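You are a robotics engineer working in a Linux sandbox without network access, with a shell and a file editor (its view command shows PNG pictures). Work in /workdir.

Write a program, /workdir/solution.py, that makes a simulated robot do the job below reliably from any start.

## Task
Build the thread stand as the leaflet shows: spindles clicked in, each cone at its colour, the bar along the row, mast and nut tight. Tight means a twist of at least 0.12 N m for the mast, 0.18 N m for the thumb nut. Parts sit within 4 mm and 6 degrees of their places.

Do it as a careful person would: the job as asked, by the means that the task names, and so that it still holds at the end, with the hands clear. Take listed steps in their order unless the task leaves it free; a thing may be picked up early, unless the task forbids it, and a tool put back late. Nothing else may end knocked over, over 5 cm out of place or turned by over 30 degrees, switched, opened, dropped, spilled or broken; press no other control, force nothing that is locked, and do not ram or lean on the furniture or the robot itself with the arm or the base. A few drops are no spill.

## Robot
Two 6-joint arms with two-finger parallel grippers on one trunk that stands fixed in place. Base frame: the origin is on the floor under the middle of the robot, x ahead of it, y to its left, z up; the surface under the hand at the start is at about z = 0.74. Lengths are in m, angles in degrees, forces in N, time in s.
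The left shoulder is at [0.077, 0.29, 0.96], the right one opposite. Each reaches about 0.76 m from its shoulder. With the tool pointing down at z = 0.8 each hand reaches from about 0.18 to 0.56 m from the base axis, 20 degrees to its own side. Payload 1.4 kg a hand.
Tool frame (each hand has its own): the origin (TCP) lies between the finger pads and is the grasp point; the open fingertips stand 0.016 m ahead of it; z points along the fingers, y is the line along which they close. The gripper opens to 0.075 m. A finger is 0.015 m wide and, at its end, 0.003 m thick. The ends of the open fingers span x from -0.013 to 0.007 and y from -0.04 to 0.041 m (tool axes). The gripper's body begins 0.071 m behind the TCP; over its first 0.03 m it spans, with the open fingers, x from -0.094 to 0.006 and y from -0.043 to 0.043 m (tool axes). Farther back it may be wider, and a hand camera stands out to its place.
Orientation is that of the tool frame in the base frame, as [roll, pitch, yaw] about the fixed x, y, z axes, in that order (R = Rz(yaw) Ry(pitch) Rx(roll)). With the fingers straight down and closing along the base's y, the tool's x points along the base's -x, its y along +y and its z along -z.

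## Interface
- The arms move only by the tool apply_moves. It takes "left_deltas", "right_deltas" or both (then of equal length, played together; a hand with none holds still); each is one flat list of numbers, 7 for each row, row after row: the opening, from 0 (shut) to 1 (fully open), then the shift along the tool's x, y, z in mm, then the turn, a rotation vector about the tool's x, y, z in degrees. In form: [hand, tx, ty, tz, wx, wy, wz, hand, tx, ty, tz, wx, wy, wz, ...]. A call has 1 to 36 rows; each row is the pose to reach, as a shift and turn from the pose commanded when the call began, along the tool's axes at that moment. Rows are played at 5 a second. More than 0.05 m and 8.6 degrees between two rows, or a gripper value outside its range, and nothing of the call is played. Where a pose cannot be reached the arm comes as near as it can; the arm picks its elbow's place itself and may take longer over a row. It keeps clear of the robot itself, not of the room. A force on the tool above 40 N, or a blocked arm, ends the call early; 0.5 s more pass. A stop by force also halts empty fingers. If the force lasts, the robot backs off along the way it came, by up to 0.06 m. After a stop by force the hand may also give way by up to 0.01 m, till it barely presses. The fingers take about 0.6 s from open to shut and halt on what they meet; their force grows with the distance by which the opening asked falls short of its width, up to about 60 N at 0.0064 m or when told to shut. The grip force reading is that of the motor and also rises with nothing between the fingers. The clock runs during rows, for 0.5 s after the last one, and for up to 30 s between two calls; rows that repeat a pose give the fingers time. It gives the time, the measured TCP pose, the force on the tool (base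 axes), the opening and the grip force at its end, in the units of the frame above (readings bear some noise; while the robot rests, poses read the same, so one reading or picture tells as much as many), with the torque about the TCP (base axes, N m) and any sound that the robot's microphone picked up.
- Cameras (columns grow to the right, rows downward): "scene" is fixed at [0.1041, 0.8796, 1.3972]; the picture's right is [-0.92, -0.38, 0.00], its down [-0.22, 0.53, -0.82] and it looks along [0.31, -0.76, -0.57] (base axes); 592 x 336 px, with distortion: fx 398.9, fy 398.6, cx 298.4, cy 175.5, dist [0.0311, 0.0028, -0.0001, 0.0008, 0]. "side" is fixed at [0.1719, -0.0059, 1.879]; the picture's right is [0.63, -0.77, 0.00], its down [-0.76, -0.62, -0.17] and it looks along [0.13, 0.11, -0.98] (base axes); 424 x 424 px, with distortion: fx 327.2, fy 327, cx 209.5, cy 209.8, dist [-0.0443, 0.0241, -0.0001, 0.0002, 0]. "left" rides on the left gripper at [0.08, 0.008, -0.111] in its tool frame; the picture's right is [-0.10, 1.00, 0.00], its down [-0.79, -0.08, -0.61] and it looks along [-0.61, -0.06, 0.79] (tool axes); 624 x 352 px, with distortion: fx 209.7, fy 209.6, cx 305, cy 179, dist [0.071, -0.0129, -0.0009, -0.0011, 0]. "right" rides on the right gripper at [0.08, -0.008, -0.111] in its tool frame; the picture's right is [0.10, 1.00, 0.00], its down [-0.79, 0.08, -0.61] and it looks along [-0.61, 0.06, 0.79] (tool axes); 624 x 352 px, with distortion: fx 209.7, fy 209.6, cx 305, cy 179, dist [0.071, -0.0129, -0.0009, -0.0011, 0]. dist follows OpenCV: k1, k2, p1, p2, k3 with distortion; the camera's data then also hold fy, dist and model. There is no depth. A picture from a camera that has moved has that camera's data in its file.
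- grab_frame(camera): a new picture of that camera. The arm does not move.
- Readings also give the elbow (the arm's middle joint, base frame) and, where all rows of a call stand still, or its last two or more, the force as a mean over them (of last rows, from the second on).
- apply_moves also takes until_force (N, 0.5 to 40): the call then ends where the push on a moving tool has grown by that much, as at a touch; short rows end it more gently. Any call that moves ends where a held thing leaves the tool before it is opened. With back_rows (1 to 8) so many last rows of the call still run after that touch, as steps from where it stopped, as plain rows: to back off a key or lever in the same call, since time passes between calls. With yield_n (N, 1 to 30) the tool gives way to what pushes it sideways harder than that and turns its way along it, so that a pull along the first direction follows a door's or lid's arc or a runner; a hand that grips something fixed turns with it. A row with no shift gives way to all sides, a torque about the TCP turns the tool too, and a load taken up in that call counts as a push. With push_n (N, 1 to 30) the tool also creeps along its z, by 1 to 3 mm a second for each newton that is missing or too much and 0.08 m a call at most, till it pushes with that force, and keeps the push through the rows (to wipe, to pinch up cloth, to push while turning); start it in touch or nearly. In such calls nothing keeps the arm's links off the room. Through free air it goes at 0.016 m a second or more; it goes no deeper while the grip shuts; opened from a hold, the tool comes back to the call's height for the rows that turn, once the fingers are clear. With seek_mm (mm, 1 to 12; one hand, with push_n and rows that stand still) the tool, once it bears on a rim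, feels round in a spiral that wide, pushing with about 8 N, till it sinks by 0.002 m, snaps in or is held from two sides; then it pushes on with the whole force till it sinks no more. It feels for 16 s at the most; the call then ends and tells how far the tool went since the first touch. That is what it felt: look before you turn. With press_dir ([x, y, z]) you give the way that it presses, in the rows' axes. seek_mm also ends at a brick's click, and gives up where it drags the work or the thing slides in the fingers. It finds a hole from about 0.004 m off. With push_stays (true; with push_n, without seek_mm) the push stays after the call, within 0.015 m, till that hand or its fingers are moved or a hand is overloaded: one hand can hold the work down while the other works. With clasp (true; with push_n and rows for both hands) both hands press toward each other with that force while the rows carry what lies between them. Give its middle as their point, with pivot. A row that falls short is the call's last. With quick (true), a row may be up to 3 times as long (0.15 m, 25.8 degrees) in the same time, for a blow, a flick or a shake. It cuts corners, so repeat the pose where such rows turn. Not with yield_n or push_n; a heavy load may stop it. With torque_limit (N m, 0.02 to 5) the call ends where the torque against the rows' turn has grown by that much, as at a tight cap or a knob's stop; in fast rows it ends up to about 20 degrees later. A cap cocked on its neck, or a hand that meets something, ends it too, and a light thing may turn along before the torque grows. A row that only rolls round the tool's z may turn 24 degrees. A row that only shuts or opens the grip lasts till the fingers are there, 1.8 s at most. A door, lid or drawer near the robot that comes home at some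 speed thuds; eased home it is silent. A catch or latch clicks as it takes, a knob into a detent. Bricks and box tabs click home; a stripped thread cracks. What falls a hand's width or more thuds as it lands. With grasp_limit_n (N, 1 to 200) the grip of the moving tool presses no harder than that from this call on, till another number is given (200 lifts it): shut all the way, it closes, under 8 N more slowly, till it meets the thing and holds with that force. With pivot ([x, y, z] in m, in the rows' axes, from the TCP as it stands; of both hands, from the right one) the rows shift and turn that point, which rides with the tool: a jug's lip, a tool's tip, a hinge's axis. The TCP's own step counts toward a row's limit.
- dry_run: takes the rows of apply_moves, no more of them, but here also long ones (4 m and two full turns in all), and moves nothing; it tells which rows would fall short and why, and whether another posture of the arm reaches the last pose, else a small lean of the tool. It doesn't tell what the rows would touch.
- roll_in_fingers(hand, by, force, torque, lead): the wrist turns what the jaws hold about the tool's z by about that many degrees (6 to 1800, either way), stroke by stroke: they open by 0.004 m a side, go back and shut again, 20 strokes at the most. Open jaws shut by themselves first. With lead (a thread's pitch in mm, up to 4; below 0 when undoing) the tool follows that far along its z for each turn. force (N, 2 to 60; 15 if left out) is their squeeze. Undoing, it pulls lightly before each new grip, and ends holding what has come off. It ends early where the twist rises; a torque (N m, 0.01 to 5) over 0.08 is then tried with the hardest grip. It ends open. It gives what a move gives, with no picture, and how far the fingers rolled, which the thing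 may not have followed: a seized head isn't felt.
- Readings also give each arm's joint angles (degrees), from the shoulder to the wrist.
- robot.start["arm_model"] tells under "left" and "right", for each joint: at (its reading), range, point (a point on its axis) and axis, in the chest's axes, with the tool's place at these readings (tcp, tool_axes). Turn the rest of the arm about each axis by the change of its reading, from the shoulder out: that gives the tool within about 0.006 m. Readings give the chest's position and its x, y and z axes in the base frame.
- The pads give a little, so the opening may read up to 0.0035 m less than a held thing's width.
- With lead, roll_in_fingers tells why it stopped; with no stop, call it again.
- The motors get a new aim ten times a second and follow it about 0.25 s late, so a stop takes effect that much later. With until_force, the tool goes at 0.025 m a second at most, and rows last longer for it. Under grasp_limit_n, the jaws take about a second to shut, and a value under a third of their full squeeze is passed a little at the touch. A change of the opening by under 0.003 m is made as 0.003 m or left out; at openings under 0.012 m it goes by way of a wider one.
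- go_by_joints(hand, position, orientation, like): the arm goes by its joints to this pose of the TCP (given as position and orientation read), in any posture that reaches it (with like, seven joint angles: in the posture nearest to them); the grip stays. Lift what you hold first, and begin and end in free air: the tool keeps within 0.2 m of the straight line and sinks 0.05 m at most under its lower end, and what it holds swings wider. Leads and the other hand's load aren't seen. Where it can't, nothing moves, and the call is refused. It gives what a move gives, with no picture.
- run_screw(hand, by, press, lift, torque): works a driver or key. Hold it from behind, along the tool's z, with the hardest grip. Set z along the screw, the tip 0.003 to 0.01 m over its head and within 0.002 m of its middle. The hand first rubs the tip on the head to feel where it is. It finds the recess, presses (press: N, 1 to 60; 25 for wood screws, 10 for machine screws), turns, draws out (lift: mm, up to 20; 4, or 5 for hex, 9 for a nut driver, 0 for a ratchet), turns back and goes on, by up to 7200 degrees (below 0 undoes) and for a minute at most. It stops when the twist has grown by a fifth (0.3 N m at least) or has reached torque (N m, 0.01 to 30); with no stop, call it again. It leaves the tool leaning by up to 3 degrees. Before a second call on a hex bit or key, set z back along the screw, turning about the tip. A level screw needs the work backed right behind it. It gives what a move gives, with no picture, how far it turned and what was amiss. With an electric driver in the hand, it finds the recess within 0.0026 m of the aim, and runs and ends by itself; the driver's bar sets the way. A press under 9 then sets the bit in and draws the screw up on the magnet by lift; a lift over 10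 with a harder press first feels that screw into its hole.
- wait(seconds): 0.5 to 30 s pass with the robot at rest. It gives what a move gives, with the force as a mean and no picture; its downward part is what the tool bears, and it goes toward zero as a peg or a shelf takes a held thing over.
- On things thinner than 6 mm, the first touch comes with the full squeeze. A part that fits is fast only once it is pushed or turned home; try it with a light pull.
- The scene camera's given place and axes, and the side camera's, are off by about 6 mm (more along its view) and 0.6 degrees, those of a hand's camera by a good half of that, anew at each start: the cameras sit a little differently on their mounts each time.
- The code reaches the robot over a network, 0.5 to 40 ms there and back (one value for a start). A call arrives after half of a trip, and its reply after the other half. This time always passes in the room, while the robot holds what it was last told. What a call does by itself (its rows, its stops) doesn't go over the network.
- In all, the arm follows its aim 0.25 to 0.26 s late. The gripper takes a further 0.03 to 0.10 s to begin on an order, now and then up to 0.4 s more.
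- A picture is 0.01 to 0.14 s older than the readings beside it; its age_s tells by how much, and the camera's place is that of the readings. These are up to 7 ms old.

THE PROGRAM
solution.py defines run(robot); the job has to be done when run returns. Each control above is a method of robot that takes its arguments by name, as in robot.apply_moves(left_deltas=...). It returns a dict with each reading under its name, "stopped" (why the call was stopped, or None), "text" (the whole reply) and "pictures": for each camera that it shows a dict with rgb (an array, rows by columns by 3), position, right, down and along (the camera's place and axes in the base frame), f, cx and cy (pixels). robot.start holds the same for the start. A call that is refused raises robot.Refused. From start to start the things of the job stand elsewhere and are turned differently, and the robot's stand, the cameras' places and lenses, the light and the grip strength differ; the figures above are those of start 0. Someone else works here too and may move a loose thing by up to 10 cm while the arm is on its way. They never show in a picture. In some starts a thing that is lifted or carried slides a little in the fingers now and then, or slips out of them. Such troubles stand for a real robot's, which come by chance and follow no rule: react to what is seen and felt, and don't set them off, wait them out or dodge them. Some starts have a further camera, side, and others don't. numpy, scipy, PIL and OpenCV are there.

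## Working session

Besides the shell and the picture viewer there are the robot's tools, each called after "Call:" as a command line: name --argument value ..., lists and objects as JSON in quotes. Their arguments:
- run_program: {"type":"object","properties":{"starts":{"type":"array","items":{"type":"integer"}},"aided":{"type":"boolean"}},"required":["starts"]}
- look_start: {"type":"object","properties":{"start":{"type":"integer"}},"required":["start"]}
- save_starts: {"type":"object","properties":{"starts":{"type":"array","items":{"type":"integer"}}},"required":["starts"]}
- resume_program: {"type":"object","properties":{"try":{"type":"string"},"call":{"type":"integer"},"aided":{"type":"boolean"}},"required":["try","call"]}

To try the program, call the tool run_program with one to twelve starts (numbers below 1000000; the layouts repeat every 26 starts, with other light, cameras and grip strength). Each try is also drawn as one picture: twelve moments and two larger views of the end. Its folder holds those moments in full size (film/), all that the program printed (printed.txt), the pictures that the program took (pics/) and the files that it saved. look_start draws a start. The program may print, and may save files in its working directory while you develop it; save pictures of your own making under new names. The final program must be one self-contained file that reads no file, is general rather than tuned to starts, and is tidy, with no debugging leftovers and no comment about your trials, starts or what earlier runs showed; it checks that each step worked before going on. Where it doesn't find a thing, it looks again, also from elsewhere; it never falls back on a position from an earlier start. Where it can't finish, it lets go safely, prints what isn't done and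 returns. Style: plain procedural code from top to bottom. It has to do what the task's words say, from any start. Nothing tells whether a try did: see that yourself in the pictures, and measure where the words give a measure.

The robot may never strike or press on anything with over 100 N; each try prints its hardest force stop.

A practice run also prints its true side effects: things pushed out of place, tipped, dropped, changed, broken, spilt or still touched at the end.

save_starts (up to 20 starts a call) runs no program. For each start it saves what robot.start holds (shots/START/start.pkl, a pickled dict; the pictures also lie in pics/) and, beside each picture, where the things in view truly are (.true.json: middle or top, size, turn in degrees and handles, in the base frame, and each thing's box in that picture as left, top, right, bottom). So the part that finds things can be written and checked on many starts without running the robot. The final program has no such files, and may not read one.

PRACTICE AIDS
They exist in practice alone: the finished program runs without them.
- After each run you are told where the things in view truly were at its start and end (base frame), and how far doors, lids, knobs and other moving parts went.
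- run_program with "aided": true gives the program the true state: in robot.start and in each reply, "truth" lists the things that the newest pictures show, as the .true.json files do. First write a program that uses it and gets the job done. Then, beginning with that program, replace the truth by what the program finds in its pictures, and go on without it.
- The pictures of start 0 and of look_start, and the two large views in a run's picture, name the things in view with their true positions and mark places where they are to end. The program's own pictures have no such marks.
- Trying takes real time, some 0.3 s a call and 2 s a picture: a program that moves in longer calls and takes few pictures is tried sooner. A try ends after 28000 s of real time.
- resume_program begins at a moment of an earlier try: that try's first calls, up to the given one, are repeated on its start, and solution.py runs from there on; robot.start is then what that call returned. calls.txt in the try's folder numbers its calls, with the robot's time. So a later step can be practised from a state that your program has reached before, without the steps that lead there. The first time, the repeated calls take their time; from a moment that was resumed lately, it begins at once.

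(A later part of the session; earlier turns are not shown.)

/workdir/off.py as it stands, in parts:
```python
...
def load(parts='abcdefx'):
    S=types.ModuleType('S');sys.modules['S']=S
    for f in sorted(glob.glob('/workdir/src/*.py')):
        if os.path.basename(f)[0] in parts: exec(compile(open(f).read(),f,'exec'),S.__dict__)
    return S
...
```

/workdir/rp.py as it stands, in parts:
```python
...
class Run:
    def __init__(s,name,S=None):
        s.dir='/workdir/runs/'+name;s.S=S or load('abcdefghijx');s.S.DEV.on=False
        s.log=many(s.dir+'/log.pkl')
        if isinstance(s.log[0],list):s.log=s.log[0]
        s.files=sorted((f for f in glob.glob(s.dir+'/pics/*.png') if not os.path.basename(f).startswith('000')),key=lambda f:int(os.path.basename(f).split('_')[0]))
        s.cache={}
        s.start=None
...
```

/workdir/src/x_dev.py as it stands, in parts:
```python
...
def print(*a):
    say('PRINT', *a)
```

Call:
run_program --starts '[128,129,130,131,132,133,134,135,136,137,138,139]'

```text
start 128: the program ran to its end; ended at 3629 s after 1597 calls; force stops 0; side effects: none; picture: runs/057_start128/film.png
truly, at the start (base frame, m): thread stand base middle [0.388, 0.004, 0.755], turned -96.0 degrees; cone dish middle [0.412, -0.244, 0.747], turned 178.0 degrees; cone adapter middle [0.544, 0.042, 0.761], turned -1.0 degrees; yellow thread cone middle [0.531, 0.26, 0.796], turned -55.0 degrees; cone dish middle [0.345, -0.447, 0.747], turned -11.0 degrees; cone adapter middle [0.522, 0.178, 0.761], turned -23.0 degrees; orange thread cone middle [0.288, 0.294, 0.796], turned 118.0 degrees; cone dish middle [0.622, -0.365, 0.747], turned 46.0 degrees; cone adapter middle [0.608, -0.019, 0.761], turned 172.0 degrees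; teal thread cone middle [0.475, 0.416, 0.796], turned 2.0 degrees; cone dish middle [0.472, -0.43, 0.747], turned 71.0 degrees; cone adapter middle [0.616, 0.039, 0.761], turned -76.0 degrees; purple thread cone middle [0.285, 0.42, 0.796], turned 112.0 degrees; thread guide bar middle [0.264, 0.053, 0.758], turned -90.0 degrees; spindle middle [0.505, -0.067, 0.799], turned -90.0 degrees; spindle middle [0.505, -0.112, 0.799], turned -90.0 degrees
truly, at the end (base frame, m): thread stand base middle [0.388, 0.004, 0.755], turned -96.0 degrees; cone dish middle [0.399, 0.058, 0.781], turned 150.0 degrees; cone adapter middle [0.387, -0.053, 0.809], turned -1.0 degrees; yellow thread cone middle [0.406, 0.143, 0.833], turned -94.0 degrees; cone dish middle [0.378, -0.136, 0.781], turned 41.0 degrees; cone adapter middle [0.407, 0.142, 0.809], turned 16.0 degrees; orange thread cone middle [0.397, 0.059, 0.833], turned 103.0 degrees; cone dish middle [0.388, -0.052, 0.781], turned 121.0 degrees; cone adapter middle [0.378, -0.136, 0.809], turned -151.0 degrees; teal thread cone middle [0.387, -0.052, 0.833], turned -72.0 degrees; cone dish middle [0.407, 0.142, 0.781], turned 153.0 degrees; cone adapter middle [0.399, 0.059, 0.809], turned -121.0 degrees; purple thread cone middle [0.377, -0.135, 0.833], turned -20.0 degrees; thread guide bar middle [0.393, 0.002, 0.974], turned -96.0 degrees; spindle middle [0.399, 0.059, 0.806], turned 10.0 degrees; spindle middle [0.387, -0.053, 0.806], turned -26.0 degrees
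setback: the dish is not where it was
setback: the way is beyond the reach of the right arm
setback: the adapter cannot be brought to its seat in this hold
setback: the adapter has turned in the fingers
setback: stopped in row 9 (right hand): the arm was blocked; the commanded pose is now the measured one
setback: the adapter has not taken hold
setback: the adapter has turned in the fingers
setback: stopped in row 12 (left hand): the held thing left the tool; the commanded pose is now the measured one
the thread stand is built

start 129: the program ran to its end; ended at 2912 s after 1353 calls; force stops 0; side effects: none; picture: runs/057_start129/film.png
truly, at the start (base frame, m): thread stand base middle [0.452, 0.088, 0.755], turned -96.0 degrees; cone dish middle [0.505, -0.165, 0.747], turned 53.0 degrees; cone adapter middle [0.532, 0.31, 0.761], turned -21.0 degrees; yellow thread cone middle [0.437, 0.323, 0.796], turned -86.0 degrees; cone dish middle [0.319, -0.28, 0.747], turned -171.0 degrees; cone adapter middle [0.602, 0.283, 0.761], turned -47.0 degrees; orange thread cone middle [0.314, 0.298, 0.796], turned -13.0 degrees; cone dish middle [0.462, -0.293, 0.747], turned -19.0 degrees; cone adapter middle [0.594, 0.43, 0.761], turned -70.0 degrees; teal thread cone middle [0.449, 0.531, 0.796], turned -147.0 degrees; cone dish middle [0.566, -0.326, 0.747], turned -53.0 degrees; cone adapter middle [0.564, 0.159, 0.761], turned 118.0 degrees; purple thread cone middle [0.393, 0.424, 0.796], turned 148.0 degrees; thread guide bar middle [0.322, 0.057, 0.758], turned -95.0 degrees; spindle middle [0.606, -0.02, 0.799], turned -85.0 degrees; spindle middle [0.61, -0.065, 0.799], turned -85.0 degrees
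truly, at the end (base frame, m): thread stand base middle [0.452, 0.088, 0.755], turned -96.0 degrees; cone dish middle [0.472, 0.227, 0.781], turned 78.0 degrees; cone adapter middle [0.451, 0.032, 0.809], turned -104.0 degrees; yellow thread cone middle [0.471, 0.228, 0.833], turned -130.0 degrees; cone dish middle [0.464, 0.143, 0.781], turned -170.0 degrees; cone adapter middle [0.463, 0.143, 0.809], turned -65.0 degrees; orange thread cone middle [0.462, 0.144, 0.833], turned -134.0 degrees; cone dish middle [0.442, -0.052, 0.781], turned 6.0 degrees; cone adapter middle [0.472, 0.227, 0.809], turned -91.0 degrees; teal thread cone middle [0.452, 0.032, 0.834], turned -143.0 degrees; cone dish middle [0.452, 0.032, 0.781], turned 20.0 degrees; cone adapter middle [0.442, -0.052, 0.809], turned 86.0 degrees; purple thread cone middle [0.441, -0.052, 0.833], turned 63.0 degrees; thread guide bar middle [0.457, 0.088, 0.974], turned -95.0 degrees; spindle middle [0.472, 0.227, 0.806], turned 5.0 degrees; spindle middle [0.463, 0.143, 0.806], turned 179.0 degrees
the thread stand is built

start 130: the program ran to its end; ended at 2820 s after 1216 calls; force stops 0; side effects: none; picture: runs/057_start130/film.png
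truly, at the start (base frame, m): thread stand base middle [0.384, 0.077, 0.755], turned -89.0 degrees; cone dish middle [0.319, -0.189, 0.747], turned -45.0 degrees; cone adapter middle [0.617, 0.405, 0.761], turned -10.0 degrees; yellow thread cone middle [0.514, 0.336, 0.796], turned -94.0 degrees; cone dish middle [0.327, -0.311, 0.747], turned 8.0 degrees; cone adapter middle [0.575, 0.149, 0.761], turned -63.0 degrees; orange thread cone middle [0.363, 0.384, 0.796], turned -158.0 degrees; cone dish middle [0.563, -0.374, 0.747], turned -29.0 degrees; cone adapter middle [0.506, 0.075, 0.761], turned -171.0 degrees; teal thread cone middle [0.464, 0.522, 0.796], turned 143.0 degrees; cone dish middle [0.461, -0.219, 0.747], turned 4.0 degrees; cone adapter middle [0.517, 0.245, 0.761], turned -70.0 degrees; purple thread cone middle [0.317, 0.474, 0.796], turned -9.0 degrees; thread guide bar middle [0.269, 0.115, 0.758], turned -87.0 degrees; spindle middle [0.565, -0.007, 0.799], turned -80.0 degrees; spindle middle [0.572, -0.051, 0.799], turned -80.0 degrees
truly, at the end (base frame, m): thread stand base middle [0.383, 0.077, 0.755], turned -89.0 degrees; cone dish middle [0.386, 0.217, 0.781], turned 6.0 degrees; cone adapter middle [0.387, 0.133, 0.809], turned -82.0 degrees; yellow thread cone middle [0.384, 0.218, 0.833], turned -133.0 degrees; cone dish middle [0.387, 0.133, 0.781], turned 15.0 degrees; orange thread cone middle [0.387, 0.134, 0.833], turned 99.0 degrees; cone dish middle [0.389, 0.021, 0.781], turned 54.0 degrees; cone adapter middle [0.39, 0.021, 0.809], turned -175.0 degrees; teal thread cone middle [0.388, 0.021, 0.833], turned 63.0 degrees; cone dish middle [0.391, -0.063, 0.781], turned 39.0 degrees; cone adapter middle [0.385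, 0.217, 0.809], turned -40.0 degrees; purple thread cone middle [0.389, -0.062, 0.833], turned -111.0 degrees; thread guide bar middle [0.388, 0.076, 0.974], turned -88.0 degrees; spindle middle [0.386, 0.217, 0.806], turned -46.0 degrees; spindle middle [0.387, 0.133, 0.806], turned -151.0 degrees; spindle middle [0.391, -0.063, 0.806], turned -36.0 degrees
setback: stopped in row 15 (left hand): the held thing left the tool; the commanded pose is now the measured one
the thread stand is built

start 131: the program ran to its end; ended at 3037 s after 1441 calls; force stops 0; side effects: none; picture: runs/057_start131/film.png
truly, at the start (base frame, m): thread stand base middle [0.42, 0.034, 0.755], turned -95.0 degrees; cone dish middle [0.612, -0.39, 0.747], turned -3.0 degrees; cone adapter middle [0.49, 0.332, 0.761], turned 42.0 degrees; yellow thread cone middle [0.413, 0.294, 0.796], turned -100.0 degrees; cone dish middle [0.452, -0.289, 0.747], turned 85.0 degrees; cone adapter middle [0.559, 0.234, 0.761], turned 79.0 degrees; orange thread cone middle [0.3, 0.273, 0.796], turned -170.0 degrees; cone dish middle [0.292, -0.207, 0.747], turned -73.0 degrees; cone adapter middle [0.571, 0.159, 0.761], turned -15.0 degrees; teal thread cone middle [0.453, 0.437, 0.796], turned -162.0 degrees; cone dish middle [0.296, -0.322, 0.747], turned -163.0 degrees; cone adapter middle [0.537, -0.014, 0.761], turned -90.0 degrees; purple thread cone middle [0.317, 0.444, 0.796], turned -152.0 degrees; thread guide bar middle [0.294, 0.025, 0.758], turned -78.0 degrees; spindle middle [0.545, -0.088, 0.799], turned -88.0 degrees; spindle middle [0.547, -0.133, 0.799], turned -88.0 degrees
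truly, at the end (base frame, m): thread stand base middle [0.42, 0.034, 0.755], turned -95.0 degrees; cone dish middle [0.42, -0.022, 0.781], turned 76.0 degrees; cone adapter middle [0.438, 0.174, 0.809], turned 27.0 degrees; yellow thread cone middle [0.436, 0.174, 0.833], turned -138.0 degrees; cone dish middle [0.438, 0.173, 0.781], turned 135.0 degrees; cone adapter middle [0.43, 0.09, 0.809], turned -3.0 degrees; orange thread cone middle [0.429, 0.092, 0.833], turned 167.0 degrees; cone dish middle [0.43, 0.09, 0.781], turned -78.0 degrees; cone adapter middle [0.412, -0.105, 0.809], turned -26.0 degrees; teal thread cone middle [0.418, -0.022, 0.833], turned -165.0 degrees; cone dish middle [0.412, -0.105, 0.781], turned -70.0 degrees; cone adapter middle [0.42, -0.022, 0.809], turned -93.0 degrees; purple thread cone middle [0.411, -0.105, 0.833], turned 102.0 degrees; thread guide bar middle [0.425, 0.033, 0.974], turned -94.0 degrees; spindle middle [0.43, 0.09, 0.806], turned -148.0 degrees; spindle middle [0.438, 0.173, 0.806], turned -45.0 degrees
setback: stopped in row 13 (left hand): the held thing left the tool; the commanded pose is now the measured one
the thread stand is built

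start 132: the program ran to its end; ended at 2883 s after 1266 calls; force stops 0; side effects: none; picture: runs/057_start132/film.png
truly, at the start (base frame, m): thread stand base middle [0.413, 0.072, 0.755], turned -90.0 degrees; cone dish middle [0.711, -0.237, 0.747], turned 98.0 degrees; cone adapter middle [0.521, 0.217, 0.761], turned -155.0 degrees; yellow thread cone middle [0.269, 0.219, 0.796], turned -99.0 degrees; cone dish middle [0.304, -0.27, 0.747], turned -174.0 degrees; cone adapter middle [0.578, 0.339, 0.761], turned 180.0 degrees; orange thread cone middle [0.395, 0.371, 0.796], turned -19.0 degrees; cone dish middle [0.395, -0.182, 0.747], turned -173.0 degrees; cone adapter middle [0.54, 0.136, 0.761], turned 98.0 degrees; teal thread cone middle [0.533, 0.526, 0.796], turned 35.0 degrees; cone dish middle [0.536, -0.361, 0.747], turned 123.0 degrees; cone adapter middle [0.612, -0.254, 0.761], turned -175.0 degrees; purple thread cone middle [0.387, 0.562, 0.796], turned -146.0 degrees; thread guide bar middle [0.268, -0.011, 0.758], turned -91.0 degrees; spindle middle [0.525, 0.035, 0.799], turned -80.0 degrees; spindle middle [0.533, -0.01, 0.799], turned -80.0 degrees
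truly, at the end (base frame, m): thread stand base middle [0.413, 0.072, 0.755], turned -90.0 degrees; cone dish middle [0.418, 0.015, 0.781], turned 130.0 degrees; cone adapter middle [0.419, 0.212, 0.809], turned -150.0 degrees; yellow thread cone middle [0.42, 0.212, 0.834], turned -101.0 degrees; cone dish middle [0.418, 0.128, 0.781], turned 173.0 degrees; cone adapter middle [0.418, 0.128, 0.809], turned 97.0 degrees; orange thread cone middle [0.417, 0.128, 0.833], turned -106.0 degrees; cone dish middle [0.419, 0.212, 0.781], turned -139.0 degrees; cone adapter middle [0.418, -0.068, 0.809], turned 112.0 degrees; teal thread cone middle [0.416, 0.015, 0.833], turned 41.0 degrees; cone dish middle [0.417, -0.068, 0.781], turned 166.0 degrees; cone adapter middle [0.418, 0.015, 0.809], turned -101.0 degrees; purple thread cone middle [0.417, -0.069, 0.833], turned 119.0 degrees; thread guide bar middle [0.418, 0.072, 0.974], turned -91.0 degrees; spindle middle [0.419, 0.128, 0.806], turned -96.0 degrees; spindle middle [0.419, 0.212, 0.806], turned -29.0 degrees
setback: the dish is not where it was
the thread stand is built

start 133: the program ran to its end; ended at 2735 s after 1244 calls; force stops 0; side effects: none; picture: runs/057_start133/film.png
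truly, at the start (base frame, m): thread stand base middle [0.354, 0.019, 0.755], turned -89.0 degrees; cone dish middle [0.225, -0.225, 0.747], turned -151.0 degrees; cone adapter middle [0.481, 0.11, 0.761], turned -133.0 degrees; yellow thread cone middle [0.328, 0.272, 0.796], turned -94.0 degrees; cone dish middle [0.295, -0.4, 0.747], turned -11.0 degrees; cone adapter middle [0.567, 0.169, 0.761], turned -53.0 degrees; orange thread cone middle [0.357, 0.362, 0.796], turned 129.0 degrees; cone dish middle [0.345, -0.289, 0.747], turned 31.0 degrees; cone adapter middle [0.502, 0.181, 0.761], turned -134.0 degrees; teal thread cone middle [0.424, 0.469, 0.796], turned 14.0 degrees; cone dish middle [0.488, -0.311, 0.747], turned 9.0 degrees; cone adapter middle [0.585, 0.261, 0.761], turned -145.0 degrees; purple thread cone middle [0.22, 0.392, 0.796], turned 20.0 degrees; thread guide bar middle [0.246, 0.036, 0.758], turned -94.0 degrees; spindle middle [0.507, 0.014, 0.799], turned -95.0 degrees; spindle middle [0.503, -0.031, 0.799], turned -95.0 degrees
truly, at the end (base frame, m): thread stand base middle [0.354, 0.019, 0.755], turned -89.0 degrees; cone dish middle [0.359, 0.075, 0.781], turned 50.0 degrees; yellow thread cone middle [0.356, 0.159, 0.833], turned -134.0 degrees; cone dish middle [0.36, -0.12, 0.781], turned 66.0 degrees; cone adapter middle [0.36, -0.12, 0.809], turned -93.0 degrees; orange thread cone middle [0.359, 0.076, 0.833], turned 8.0 degrees; cone dish middle [0.357, 0.159, 0.781], turned 60.0 degrees; cone adapter middle [0.357, 0.159, 0.809], turned -139.0 degrees; teal thread cone middle [0.359, -0.035, 0.833], turned -72.0 degrees; cone dish middle [0.36, -0.036, 0.781], turned 85.0 degrees; cone adapter middle [0.359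, 0.075, 0.809], turned 157.0 degrees; purple thread cone middle [0.36, -0.119, 0.833], turned -13.0 degrees; thread guide bar middle [0.359, 0.02, 0.974], turned -91.0 degrees; spindle middle [0.359, 0.075, 0.806], turned -150.0 degrees; spindle middle [0.358, 0.159, 0.806], turned -83.0 degrees; spindle middle [0.361, -0.121, 0.806], turned -119.0 degrees
setback: the mast cannot be lined up
the thread stand is built

start 134: the program ran to its end; ended at 2679 s after 1143 calls; force stops 0; side effects: none; picture: runs/057_start134/film.png
truly, at the start (base frame, m): thread stand base middle [0.395, 0.112, 0.755], turned -86.0 degrees; cone dish middle [0.303, -0.152, 0.747], turned -14.0 degrees; cone adapter middle [0.563, 0.102, 0.761], turned 110.0 degrees; yellow thread cone middle [0.494, 0.411, 0.796], turned -76.0 degrees; cone dish middle [0.372, -0.299, 0.747], turned -166.0 degrees; cone adapter middle [0.519, 0.298, 0.761], turned 50.0 degrees; orange thread cone middle [0.253, 0.313, 0.796], turned 11.0 degrees; cone dish middle [0.421, -0.154, 0.747], turned -55.0 degrees; cone adapter middle [0.61, 0.036, 0.761], turned 142.0 degrees; teal thread cone middle [0.407, 0.55, 0.796], turned 178.0 degrees; cone dish middle [0.527, -0.32, 0.747], turned 174.0 degrees; cone adapter middle [0.625, 0.289, 0.761], turned 48.0 degrees; purple thread cone middle [0.27, 0.422, 0.796], turned -132.0 degrees; thread guide bar middle [0.257, 0.089, 0.758], turned -95.0 degrees; spindle middle [0.527, -0.039, 0.799], turned -72.0 degrees; spindle middle [0.541, -0.082, 0.799], turned -72.0 degrees
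truly, at the end (base frame, m): thread stand base middle [0.395, 0.112, 0.755], turned -86.0 degrees; cone dish middle [0.39, 0.252, 0.781], turned 40.0 degrees; yellow thread cone middle [0.389, 0.253, 0.833], turned -128.0 degrees; cone dish middle [0.409, -0.027, 0.781], turned -112.0 degrees; cone adapter middle [0.39, 0.252, 0.809], turned 42.0 degrees; orange thread cone middle [0.395, 0.17, 0.833], turned -134.0 degrees; cone dish middle [0.396, 0.168, 0.781], turned -75.0 degrees; cone adapter middle [0.403, 0.057, 0.809], turned 177.0 degrees; teal thread cone middle [0.402, 0.058, 0.833], turned 97.0 degrees; cone dish middle [0.404, 0.057, 0.781], turned -109.0 degrees; cone adapter middle [0.396, 0.169, 0.809], turned -23.0 degrees; purple thread cone middle [0.408, -0.026, 0.833], turned 136.0 degrees; thread guide bar middle [0.399, 0.113, 0.974], turned -86.0 degrees; spindle middle [0.391, 0.252, 0.806], turned -44.0 degrees; spindle middle [0.396, 0.168, 0.806], turned -135.0 degrees; spindle middle [0.409, -0.027, 0.806], turned -85.0 degrees
setback: stopped in row 13 (left hand): the held thing left the tool; the commanded pose is now the measured one
the thread stand is built

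start 135: the program ran to its end; ended at 2961 s after 1297 calls; force stops 0; side effects: none; picture: runs/057_start135/film.png
truly, at the start (base frame, m): thread stand base middle [0.413, 0.025, 0.755], turned -90.0 degrees; cone dish middle [0.343, -0.268, 0.747], turned -109.0 degrees; cone adapter middle [0.611, 0.17, 0.761], turned -145.0 degrees; yellow thread cone middle [0.514, 0.263, 0.796], turned -43.0 degrees; cone dish middle [0.441, -0.216, 0.747], turned -175.0 degrees; cone adapter middle [0.316, 0.485, 0.761], turned 89.0 degrees; orange thread cone middle [0.304, 0.244, 0.796], turned -133.0 degrees; cone dish middle [0.48, -0.459, 0.747], turned -80.0 degrees; cone adapter middle [0.594, 0.057, 0.761], turned -130.0 degrees; teal thread cone middle [0.523, 0.412, 0.796], turned -3.0 degrees; cone dish middle [0.273, -0.413, 0.747], turned 61.0 degrees; cone adapter middle [0.548, 0.176, 0.761], turned -176.0 degrees; purple thread cone middle [0.314, 0.355, 0.796], turned 109.0 degrees; thread guide bar middle [0.277, 0.024, 0.758], turned -103.0 degrees; spindle middle [0.538, -0.102, 0.799], turned -79.0 degrees; spindle middle [0.546, -0.146, 0.799], turned -79.0 degrees
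truly, at the end (base frame, m): thread stand base middle [0.413, 0.025, 0.755], turned -90.0 degrees; cone dish middle [0.418, 0.081, 0.781], turned -117.0 degrees; cone adapter middle [0.418, -0.115, 0.809], turned -125.0 degrees; yellow thread cone middle [0.416, 0.166, 0.833], turned -79.0 degrees; cone dish middle [0.418, 0.165, 0.781], turned -136.0 degrees; cone adapter middle [0.418, 0.081, 0.809], turned -24.0 degrees; orange thread cone middle [0.416, 0.081, 0.833], turned -141.0 degrees; cone dish middle [0.418, -0.031, 0.781], turned 15.0 degrees; cone adapter middle [0.418, -0.031, 0.809], turned -121.0 degrees; teal thread cone middle [0.416, -0.03, 0.833], turned 15.0 degrees; cone dish middle [0.418, -0.115, 0.781], turned 132.0 degrees; cone adapter middle [0.418, 0.165, 0.809], turned -170.0 degrees; purple thread cone middle [0.418, -0.114, 0.833], turned 8.0 degrees; thread guide bar middle [0.418, 0.025, 0.974], turned -89.0 degrees; spindle middle [0.418, 0.165, 0.806], turned -49.0 degrees; spindle middle [0.418, 0.081, 0.806], turned -107.0 degrees
setback: the adapter has turned in the fingers
setback: the cone is not where it was
the thread stand is built

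start 136: the program ran to its end; ended at 2843 s after 1223 calls; force stops 0; side effects: none; picture: runs/057_start136/film.png
truly, at the start (base frame, m): thread stand base middle [0.411, 0.041, 0.755], turned -99.0 degrees; cone dish middle [0.286, -0.266, 0.747], turned 93.0 degrees; cone adapter middle [0.556, 0.237, 0.761], turned -69.0 degrees; yellow thread cone middle [0.348, 0.312, 0.796], turned -111.0 degrees; cone dish middle [0.294, -0.416, 0.747], turned 51.0 degrees; cone adapter middle [0.607, 0.127, 0.761], turned 132.0 degrees; orange thread cone middle [0.25, 0.275, 0.796], turned 55.0 degrees; cone dish middle [0.404, -0.241, 0.747], turned 88.0 degrees; cone adapter middle [0.531, 0.097, 0.761], turned -158.0 degrees; teal thread cone middle [0.423, 0.398, 0.796], turned -177.0 degrees; cone dish middle [0.444, -0.427, 0.747], turned -170.0 degrees; cone adapter middle [0.569, 0.007, 0.761], turned 133.0 degrees; purple thread cone middle [0.41, 0.499, 0.796], turned -105.0 degrees; thread guide bar middle [0.285, 0.003, 0.758], turned -85.0 degrees; spindle middle [0.541, -0.074, 0.799], turned -83.0 degrees; spindle middle [0.546, -0.119, 0.799], turned -83.0 degrees
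truly, at the end (base frame, m): thread stand base middle [0.411, 0.041, 0.755], turned -99.0 degrees; cone dish middle [0.425, 0.095, 0.781], turned 70.0 degrees; yellow thread cone middle [0.437, 0.179, 0.833], turned -171.0 degrees; cone dish middle [0.393, -0.098, 0.781], turned 99.0 degrees; cone adapter middle [0.393, -0.098, 0.809], turned 125.0 degrees; orange thread cone middle [0.425, 0.094, 0.834], turned 54.0 degrees; cone dish middle [0.439, 0.179, 0.781], turned 102.0 degrees; cone adapter middle [0.438, 0.179, 0.809], turned -157.0 degrees; teal thread cone middle [0.406, -0.014, 0.833], turned -174.0 degrees; cone dish middle [0.407, -0.015, 0.781], turned -84.0 degrees; cone adapter middle [0.407, -0.015, 0.809], turned 133.0 degrees; purple thread cone middle [0.393, -0.096, 0.833], turned 155.0 degrees; thread guide bar middle [0.415, 0.04, 0.974], turned -99.0 degrees; spindle middle [0.438, 0.178, 0.806], turned -54.0 degrees; spindle middle [0.425, 0.095, 0.806], turned -153.0 degrees; spindle middle [0.394, -0.098, 0.806], turned -68.0 degrees
setback: the dish has turned in the fingers
setback: the dish is not where it was
the thread stand is built

start 137: the program ran to its end; ended at 3103 s after 1440 calls; force stops 0; side effects: none; picture: runs/057_start137/film.png
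truly, at the start (base frame, m): thread stand base middle [0.413, 0.075, 0.755], turned -90.0 degrees; cone dish middle [0.428, -0.172, 0.747], turned -85.0 degrees; cone adapter middle [0.612, 0.139, 0.761], turned -169.0 degrees; yellow thread cone middle [0.397, 0.307, 0.796], turned -88.0 degrees; cone dish middle [0.389, -0.387, 0.747], turned -27.0 degrees; cone adapter middle [0.54, 0.093, 0.761], turned -96.0 degrees; orange thread cone middle [0.299, 0.302, 0.796], turned -9.0 degrees; cone dish middle [0.282, -0.147, 0.747], turned 10.0 degrees; cone adapter middle [0.591, 0.265, 0.761], turned 88.0 degrees; teal thread cone middle [0.439, 0.437, 0.796], turned -170.0 degrees; cone dish middle [0.377, -0.273, 0.747], turned -61.0 degrees; cone adapter middle [0.519, 0.175, 0.761], turned -114.0 degrees; purple thread cone middle [0.293, 0.453, 0.796], turned 48.0 degrees; thread guide bar middle [0.315, 0.084, 0.758], turned -86.0 degrees; spindle middle [0.554, 0.011, 0.799], turned -95.0 degrees; spindle middle [0.551, -0.034, 0.799], turned -95.0 degrees
truly, at the end (base frame, m): thread stand base middle [0.413, 0.075, 0.755], turned -90.0 degrees; cone dish middle [0.418, 0.131, 0.781], turned -132.0 degrees; cone adapter middle [0.417, 0.131, 0.809], turned 158.0 degrees; yellow thread cone middle [0.415, 0.217, 0.833], turned -125.0 degrees; cone dish middle [0.418, 0.019, 0.781], turned 58.0 degrees; cone adapter middle [0.418, 0.019, 0.809], turned -95.0 degrees; orange thread cone middle [0.416, 0.132, 0.833], turned -145.0 degrees; cone dish middle [0.417, 0.215, 0.781], turned 57.0 degrees; cone adapter middle [0.417, 0.216, 0.809], turned 72.0 degrees; teal thread cone middle [0.416, 0.02, 0.833], turned 120.0 degrees; cone dish middle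 [0.418, -0.065, 0.781], turned -24.0 degrees; cone adapter middle [0.418, -0.065, 0.809], turned -95.0 degrees; purple thread cone middle [0.417, -0.064, 0.833], turned -61.0 degrees; thread guide bar middle [0.417, 0.076, 0.974], turned -90.0 degrees; spindle middle [0.417, 0.215, 0.806], turned -58.0 degrees; spindle middle [0.418, 0.131, 0.806], turned 165.0 degrees
setback: stopped in row 14 (left hand): the held thing left the tool; the commanded pose is now the measured one
the thread stand is built

start 138: the program ran to its end; ended at 2944 s after 1289 calls; force stops 0; side effects: none; picture: runs/057_start138/film.png
truly, at the start (base frame, m): thread stand base middle [0.354, -0.039, 0.755], turned -95.0 degrees; cone dish middle [0.231, -0.25, 0.747], turned 9.0 degrees; cone adapter middle [0.486, 0.102, 0.761], turned -32.0 degrees; yellow thread cone middle [0.368, 0.233, 0.796], turned 61.0 degrees; cone dish middle [0.274, -0.443, 0.747], turned 176.0 degrees; cone adapter middle [0.282, 0.236, 0.761], turned 16.0 degrees; orange thread cone middle [0.194, 0.223, 0.796], turned 41.0 degrees; cone dish middle [0.431, -0.499, 0.747], turned 78.0 degrees; cone adapter middle [0.578, 0.14, 0.761], turned -154.0 degrees; teal thread cone middle [0.469, 0.42, 0.796], turned 129.0 degrees; cone dish middle [0.448, -0.355, 0.747], turned -173.0 degrees; cone adapter middle [0.353, 0.31, 0.761], turned 8.0 degrees; purple thread cone middle [0.219, 0.381, 0.796], turned -11.0 degrees; thread guide bar middle [0.219, -0.017, 0.758], turned -99.0 degrees; spindle middle [0.503, -0.095, 0.799], turned -100.0 degrees; spindle middle [0.495, -0.139, 0.799], turned -100.0 degrees
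truly, at the end (base frame, m): thread stand base middle [0.354, -0.039, 0.755], turned -95.0 degrees; cone dish middle [0.363, 0.016, 0.781], turned 20.0 degrees; yellow thread cone middle [0.369, 0.102, 0.833], turned 32.0 degrees; cone dish middle [0.347, -0.179, 0.781], turned -107.0 degrees; cone adapter middle [0.37, 0.101, 0.809], turned 41.0 degrees; orange thread cone middle [0.362, 0.018, 0.833], turned 108.0 degrees; cone dish middle [0.354, -0.095, 0.781], turned 176.0 degrees; cone adapter middle [0.363, 0.017, 0.809], turned 149.0 degrees; teal thread cone middle [0.354, -0.097, 0.833], turned 131.0 degrees; cone dish middle [0.37, 0.1, 0.781], turned -119.0 degrees; cone adapter middle [0.354, -0.096, 0.809], turned -127.0 degrees; purple thread cone middle [0.347, -0.177, 0.833], turned -46.0 degrees; thread guide bar middle [0.359, -0.039, 0.974], turned -95.0 degrees; spindle middle [0.363, 0.017, 0.806], turned -134.0 degrees; spindle middle [0.37, 0.1, 0.806], turned -67.0 degrees; spindle middle [0.347, -0.179, 0.806], turned -123.0 degrees
setback: the adapter has turned in the fingers
setback: the fingers did not close on the adapter
the thread stand is built

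start 139: the program ran to its end; ended at 3034 s after 1334 calls; force stops 0; side effects: none; picture: runs/057_start139/film.png
truly, at the start (base frame, m): thread stand base middle [0.4, 0.043, 0.755], turned -91.0 degrees; cone dish middle [0.277, -0.171, 0.747], turned 169.0 degrees; cone adapter middle [0.581, 0.355, 0.761], turned 12.0 degrees; yellow thread cone middle [0.408, 0.353, 0.796], turned -75.0 degrees; cone dish middle [0.42, -0.231, 0.747], turned -108.0 degrees; cone adapter middle [0.556, 0.186, 0.761], turned 148.0 degrees; orange thread cone middle [0.291, 0.284, 0.796], turned 165.0 degrees; cone dish middle [0.307, -0.363, 0.747], turned -84.0 degrees; cone adapter middle [0.5, 0.119, 0.761], turned -33.0 degrees; teal thread cone middle [0.468, 0.495, 0.796], turned -43.0 degrees; cone dish middle [0.411, -0.383, 0.747], turned -125.0 degrees; cone adapter middle [0.57, 0.057, 0.761], turned -124.0 degrees; purple thread cone middle [0.369, 0.496, 0.796], turned 156.0 degrees; thread guide bar middle [0.302, 0.073, 0.758], turned -94.0 degrees; spindle middle [0.568, -0.013, 0.799], turned -91.0 degrees; spindle middle [0.567, -0.058, 0.799], turned -91.0 degrees
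truly, at the end (base frame, m): thread stand base middle [0.4, 0.043, 0.755], turned -91.0 degrees; cone dish middle [0.405, 0.099, 0.781], turned 156.0 degrees; cone adapter middle [0.405, 0.099, 0.809], turned -89.0 degrees; yellow thread cone middle [0.405, 0.185, 0.833], turned -122.0 degrees; cone dish middle [0.404, -0.012, 0.781], turned -45.0 degrees; cone adapter middle [0.403, -0.097, 0.809], turned 120.0 degrees; orange thread cone middle [0.403, 0.101, 0.833], turned 38.0 degrees; cone dish middle [0.403, -0.097, 0.781], turned -18.0 degrees; cone adapter middle [0.406, 0.183, 0.809], turned -38.0 degrees; teal thread cone middle [0.403, -0.011, 0.833], turned -131.0 degrees; cone dish middle [0.406, 0.184, 0.781], turned -67.0 degrees; cone adapter middle [0.404, -0.013, 0.809], turned -111.0 degrees; purple thread cone middle [0.402, -0.096, 0.833], turned 64.0 degrees; thread guide bar middle [0.405, 0.043, 0.974], turned -89.0 degrees; spindle middle [0.406, 0.183, 0.806], turned -60.0 degrees; spindle middle [0.405, 0.099, 0.806], turned -164.0 degrees
setback: the dish cannot be lined up
setback: the adapter does not go in
setback: the cone is not where it was
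the thread stand is built
```

```bash
cd /workdir; ls runs/057_start128/film; python3 - <<'EOF'
import cv2,glob,numpy as np
im=cv2.imread('runs/057_start128/film.png');print(im.shape)
EOF
```

```text
00_0s.png
01_59s.png
02_152s.png
03_348s.png
04_541s.png
05_842s.png
06_1168s.png
07_1443s.png
08_1780s.png
09_2436s.png
10_3002s.png
11_3629s.png
(1000, 1280, 3)
```

View /workdir/runs/057_start128/film.png

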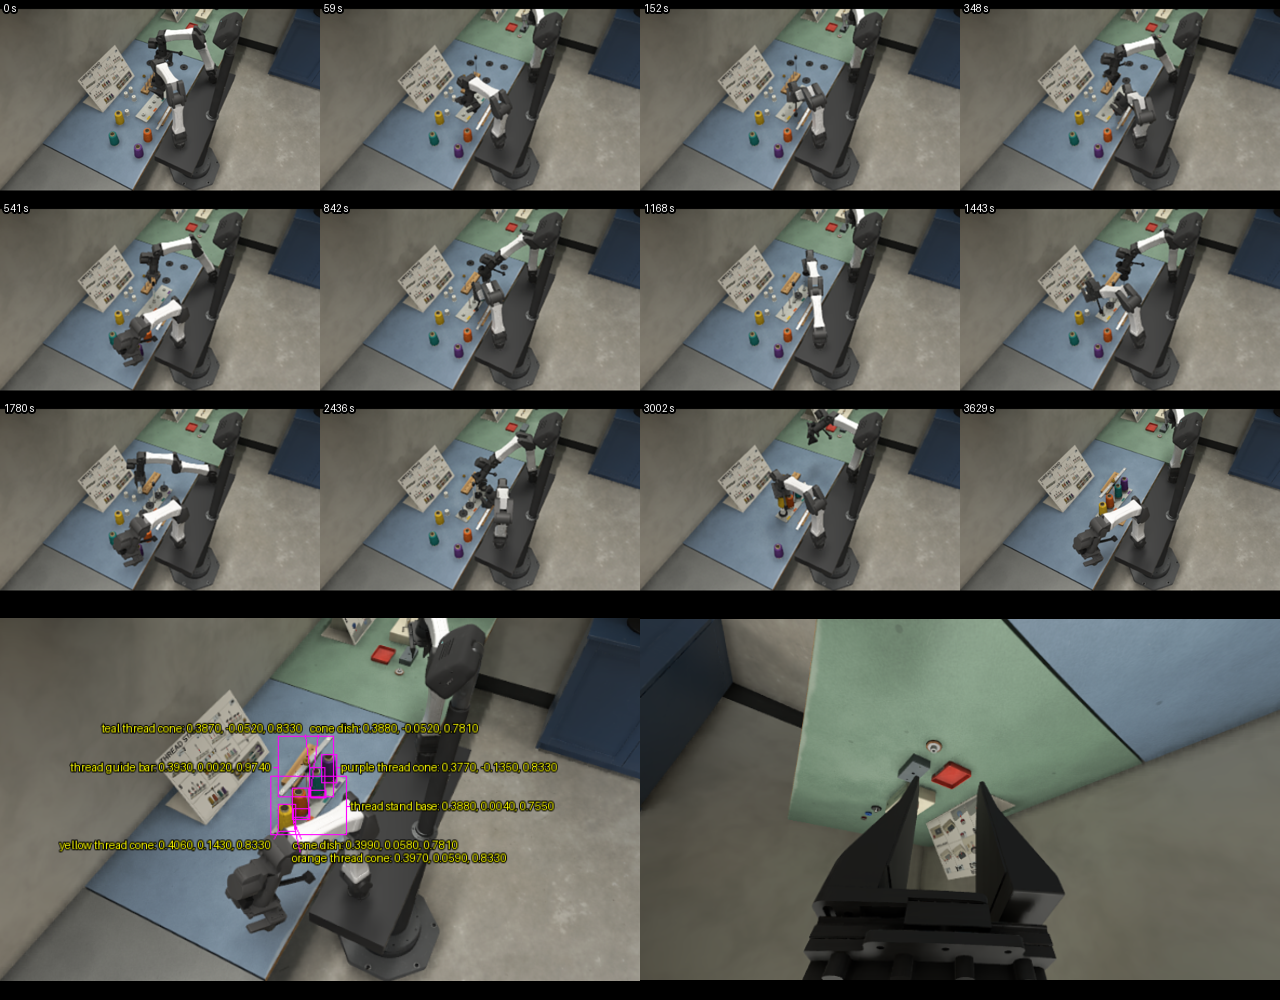

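```bash
cd /workdir; python3 - <<'EOF'
import cv2,glob,numpy as np,os
a=[];b=[]
for s in range(128,140):
    d='runs/057_start%d'%s
    f=sorted((p for p in glob.glob(d+'/pics/*.png')),key=lambda p:int(os.path.basename(p).split('_')[0]))[-1]
    im=cv2.imread(f)[::-1,::-1]
    im=cv2.resize(np.clip(im[20:352,110:530]*1.3,0,255).astype(np.uint8),(400,316))
    cv2.putText(im,str(s),(4,18),0,0.6,(0,255,255),2);a.append(im)
    e=cv2.imread(sorted(glob.glob(d+'/film/*.png'))[-1]);h,w=e.shape[:2]
    e=cv2.resize(e[int(h*.2):int(h*.75),int(w*.3):int(w*.7)],(400,310),interpolation=cv2.INTER_CUBIC);cv2.putText(e,str(s),(4,18),0,0.6,(0,255,255),2);b.append(e)
for n,x in (('v/a.png',a),('v/b.png',b)): cv2.imwrite(n,np.vstack([np.hstack(x[i:i+4]) for i in (0,4,8)]))
EOF
```

```text
(no output)
```

View /workdir/v/a.png

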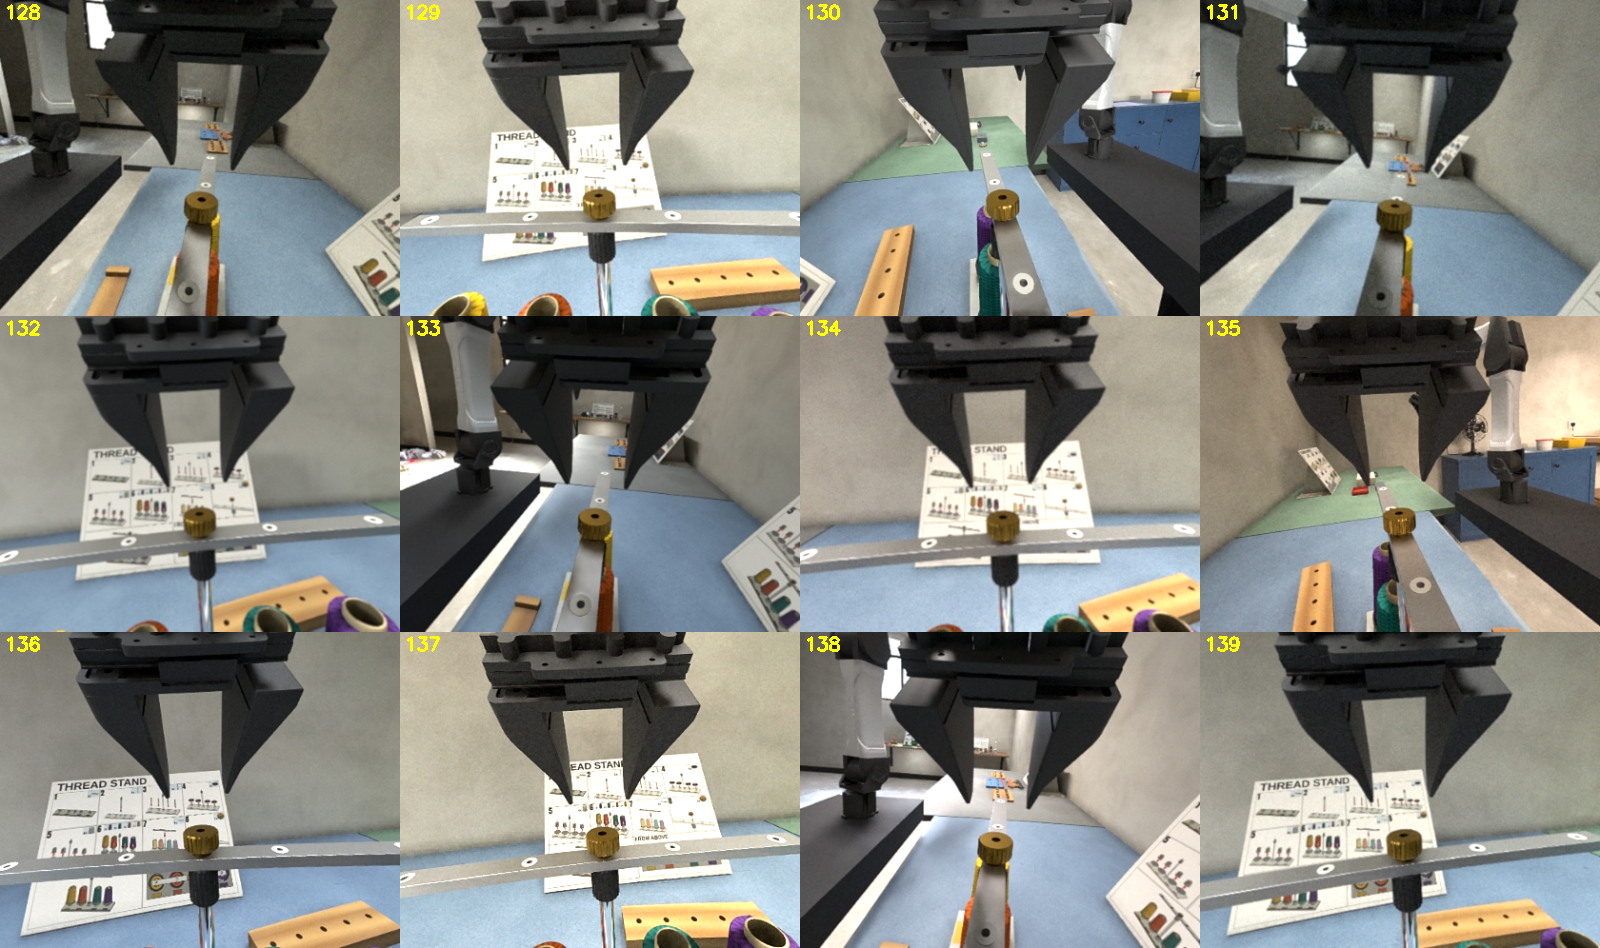

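View /workdir/v/b.png

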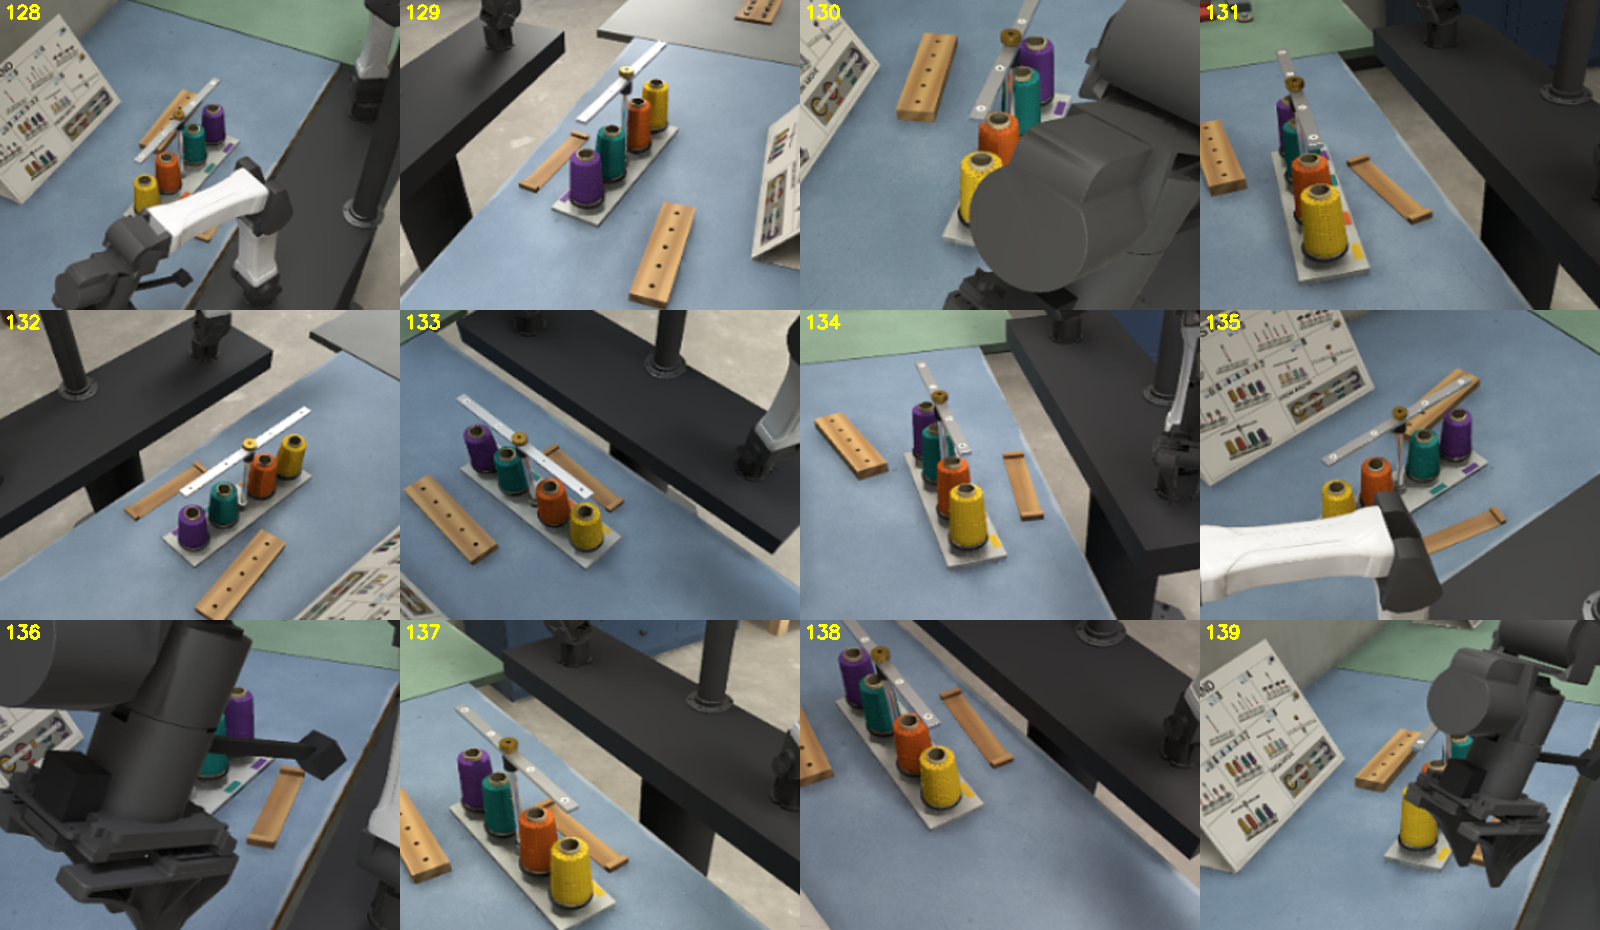

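```bash
cd /workdir; ls runs/057_start130/pics | sed -n 9,14p; cat runs/057_start130/pics/$(ls runs/057_start130/pics | grep json | sed -n 8p) | head -c 400; echo; python3 - <<'EOF'
import cv2,glob,numpy as np,os,json
rows=[]
for s in (128,130,131,134,137):
    d='runs/057_start%d'%s
    fs=sorted((p for p in glob.glob(d+'/pics/*.png') if not os.path.basename(p).startswith('000')),key=lambda p:int(os.path.basename(p).split('_')[0]))
    P=np.array([json.load(open(f[:-4]+'.json'))['position'] for f in fs])
    arm=[('left' in f) for f in fs]
    hi=(P[:,2]>1.03)
    starts=[i for i in range(30,len(fs)-10) if hi[i:i+10].all() and arm[i] and abs(P[i,1])>0.33 and len(set(arm[i:i+5]))==1 and not (hi[i-1] and arm[i-1] and abs(P[i-1,1])>0.33) and np.ptp(P[i:i+7,1])>0.25]
    print(s,len(fs),starts)
    i=starts[-1]
    r=[]
    for k in (i-3,i-1,i+2,i+3):
        im=cv2.resize(np.clip(cv2.imread(fs[k])[::-1,::-1]*1.3,0,255).astype(np.uint8),(400,226));cv2.putText(im,'%d %s'%(s,os.path.basename(fs[k])),(4,18),0,0.5,(0,255,255),1);r.append(im)
    rows.append(np.hstack(r))
cv2.imwrite('v/a.png',np.vstack(rows))
EOF
```

```text
009_left.json
009_left.png
012_left.json
012_left.png
015_left.json
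015_left.png
{"position": [0.1625, 0.1082, 1.1151], "right": [0.2985, 0.9544, 0.0062], "down": [0.5924, -0.1903, 0.7828], "along": [0.7483, -0.23, -0.6222], "f": 209.7, "cx": 305.0, "cy": 179.0, "fy": 209.6, "dist": [0.071, -0.0129, -0.0009, -0.0011, 0], "model": "radial", "age_s": 0.078}
128 471 [156, 218, 258, 380]
130 349 [228]
131 416 []Traceback (most recent call last):
  File "<stdin>", line 11, in <module>
IndexError: list index out of range
```

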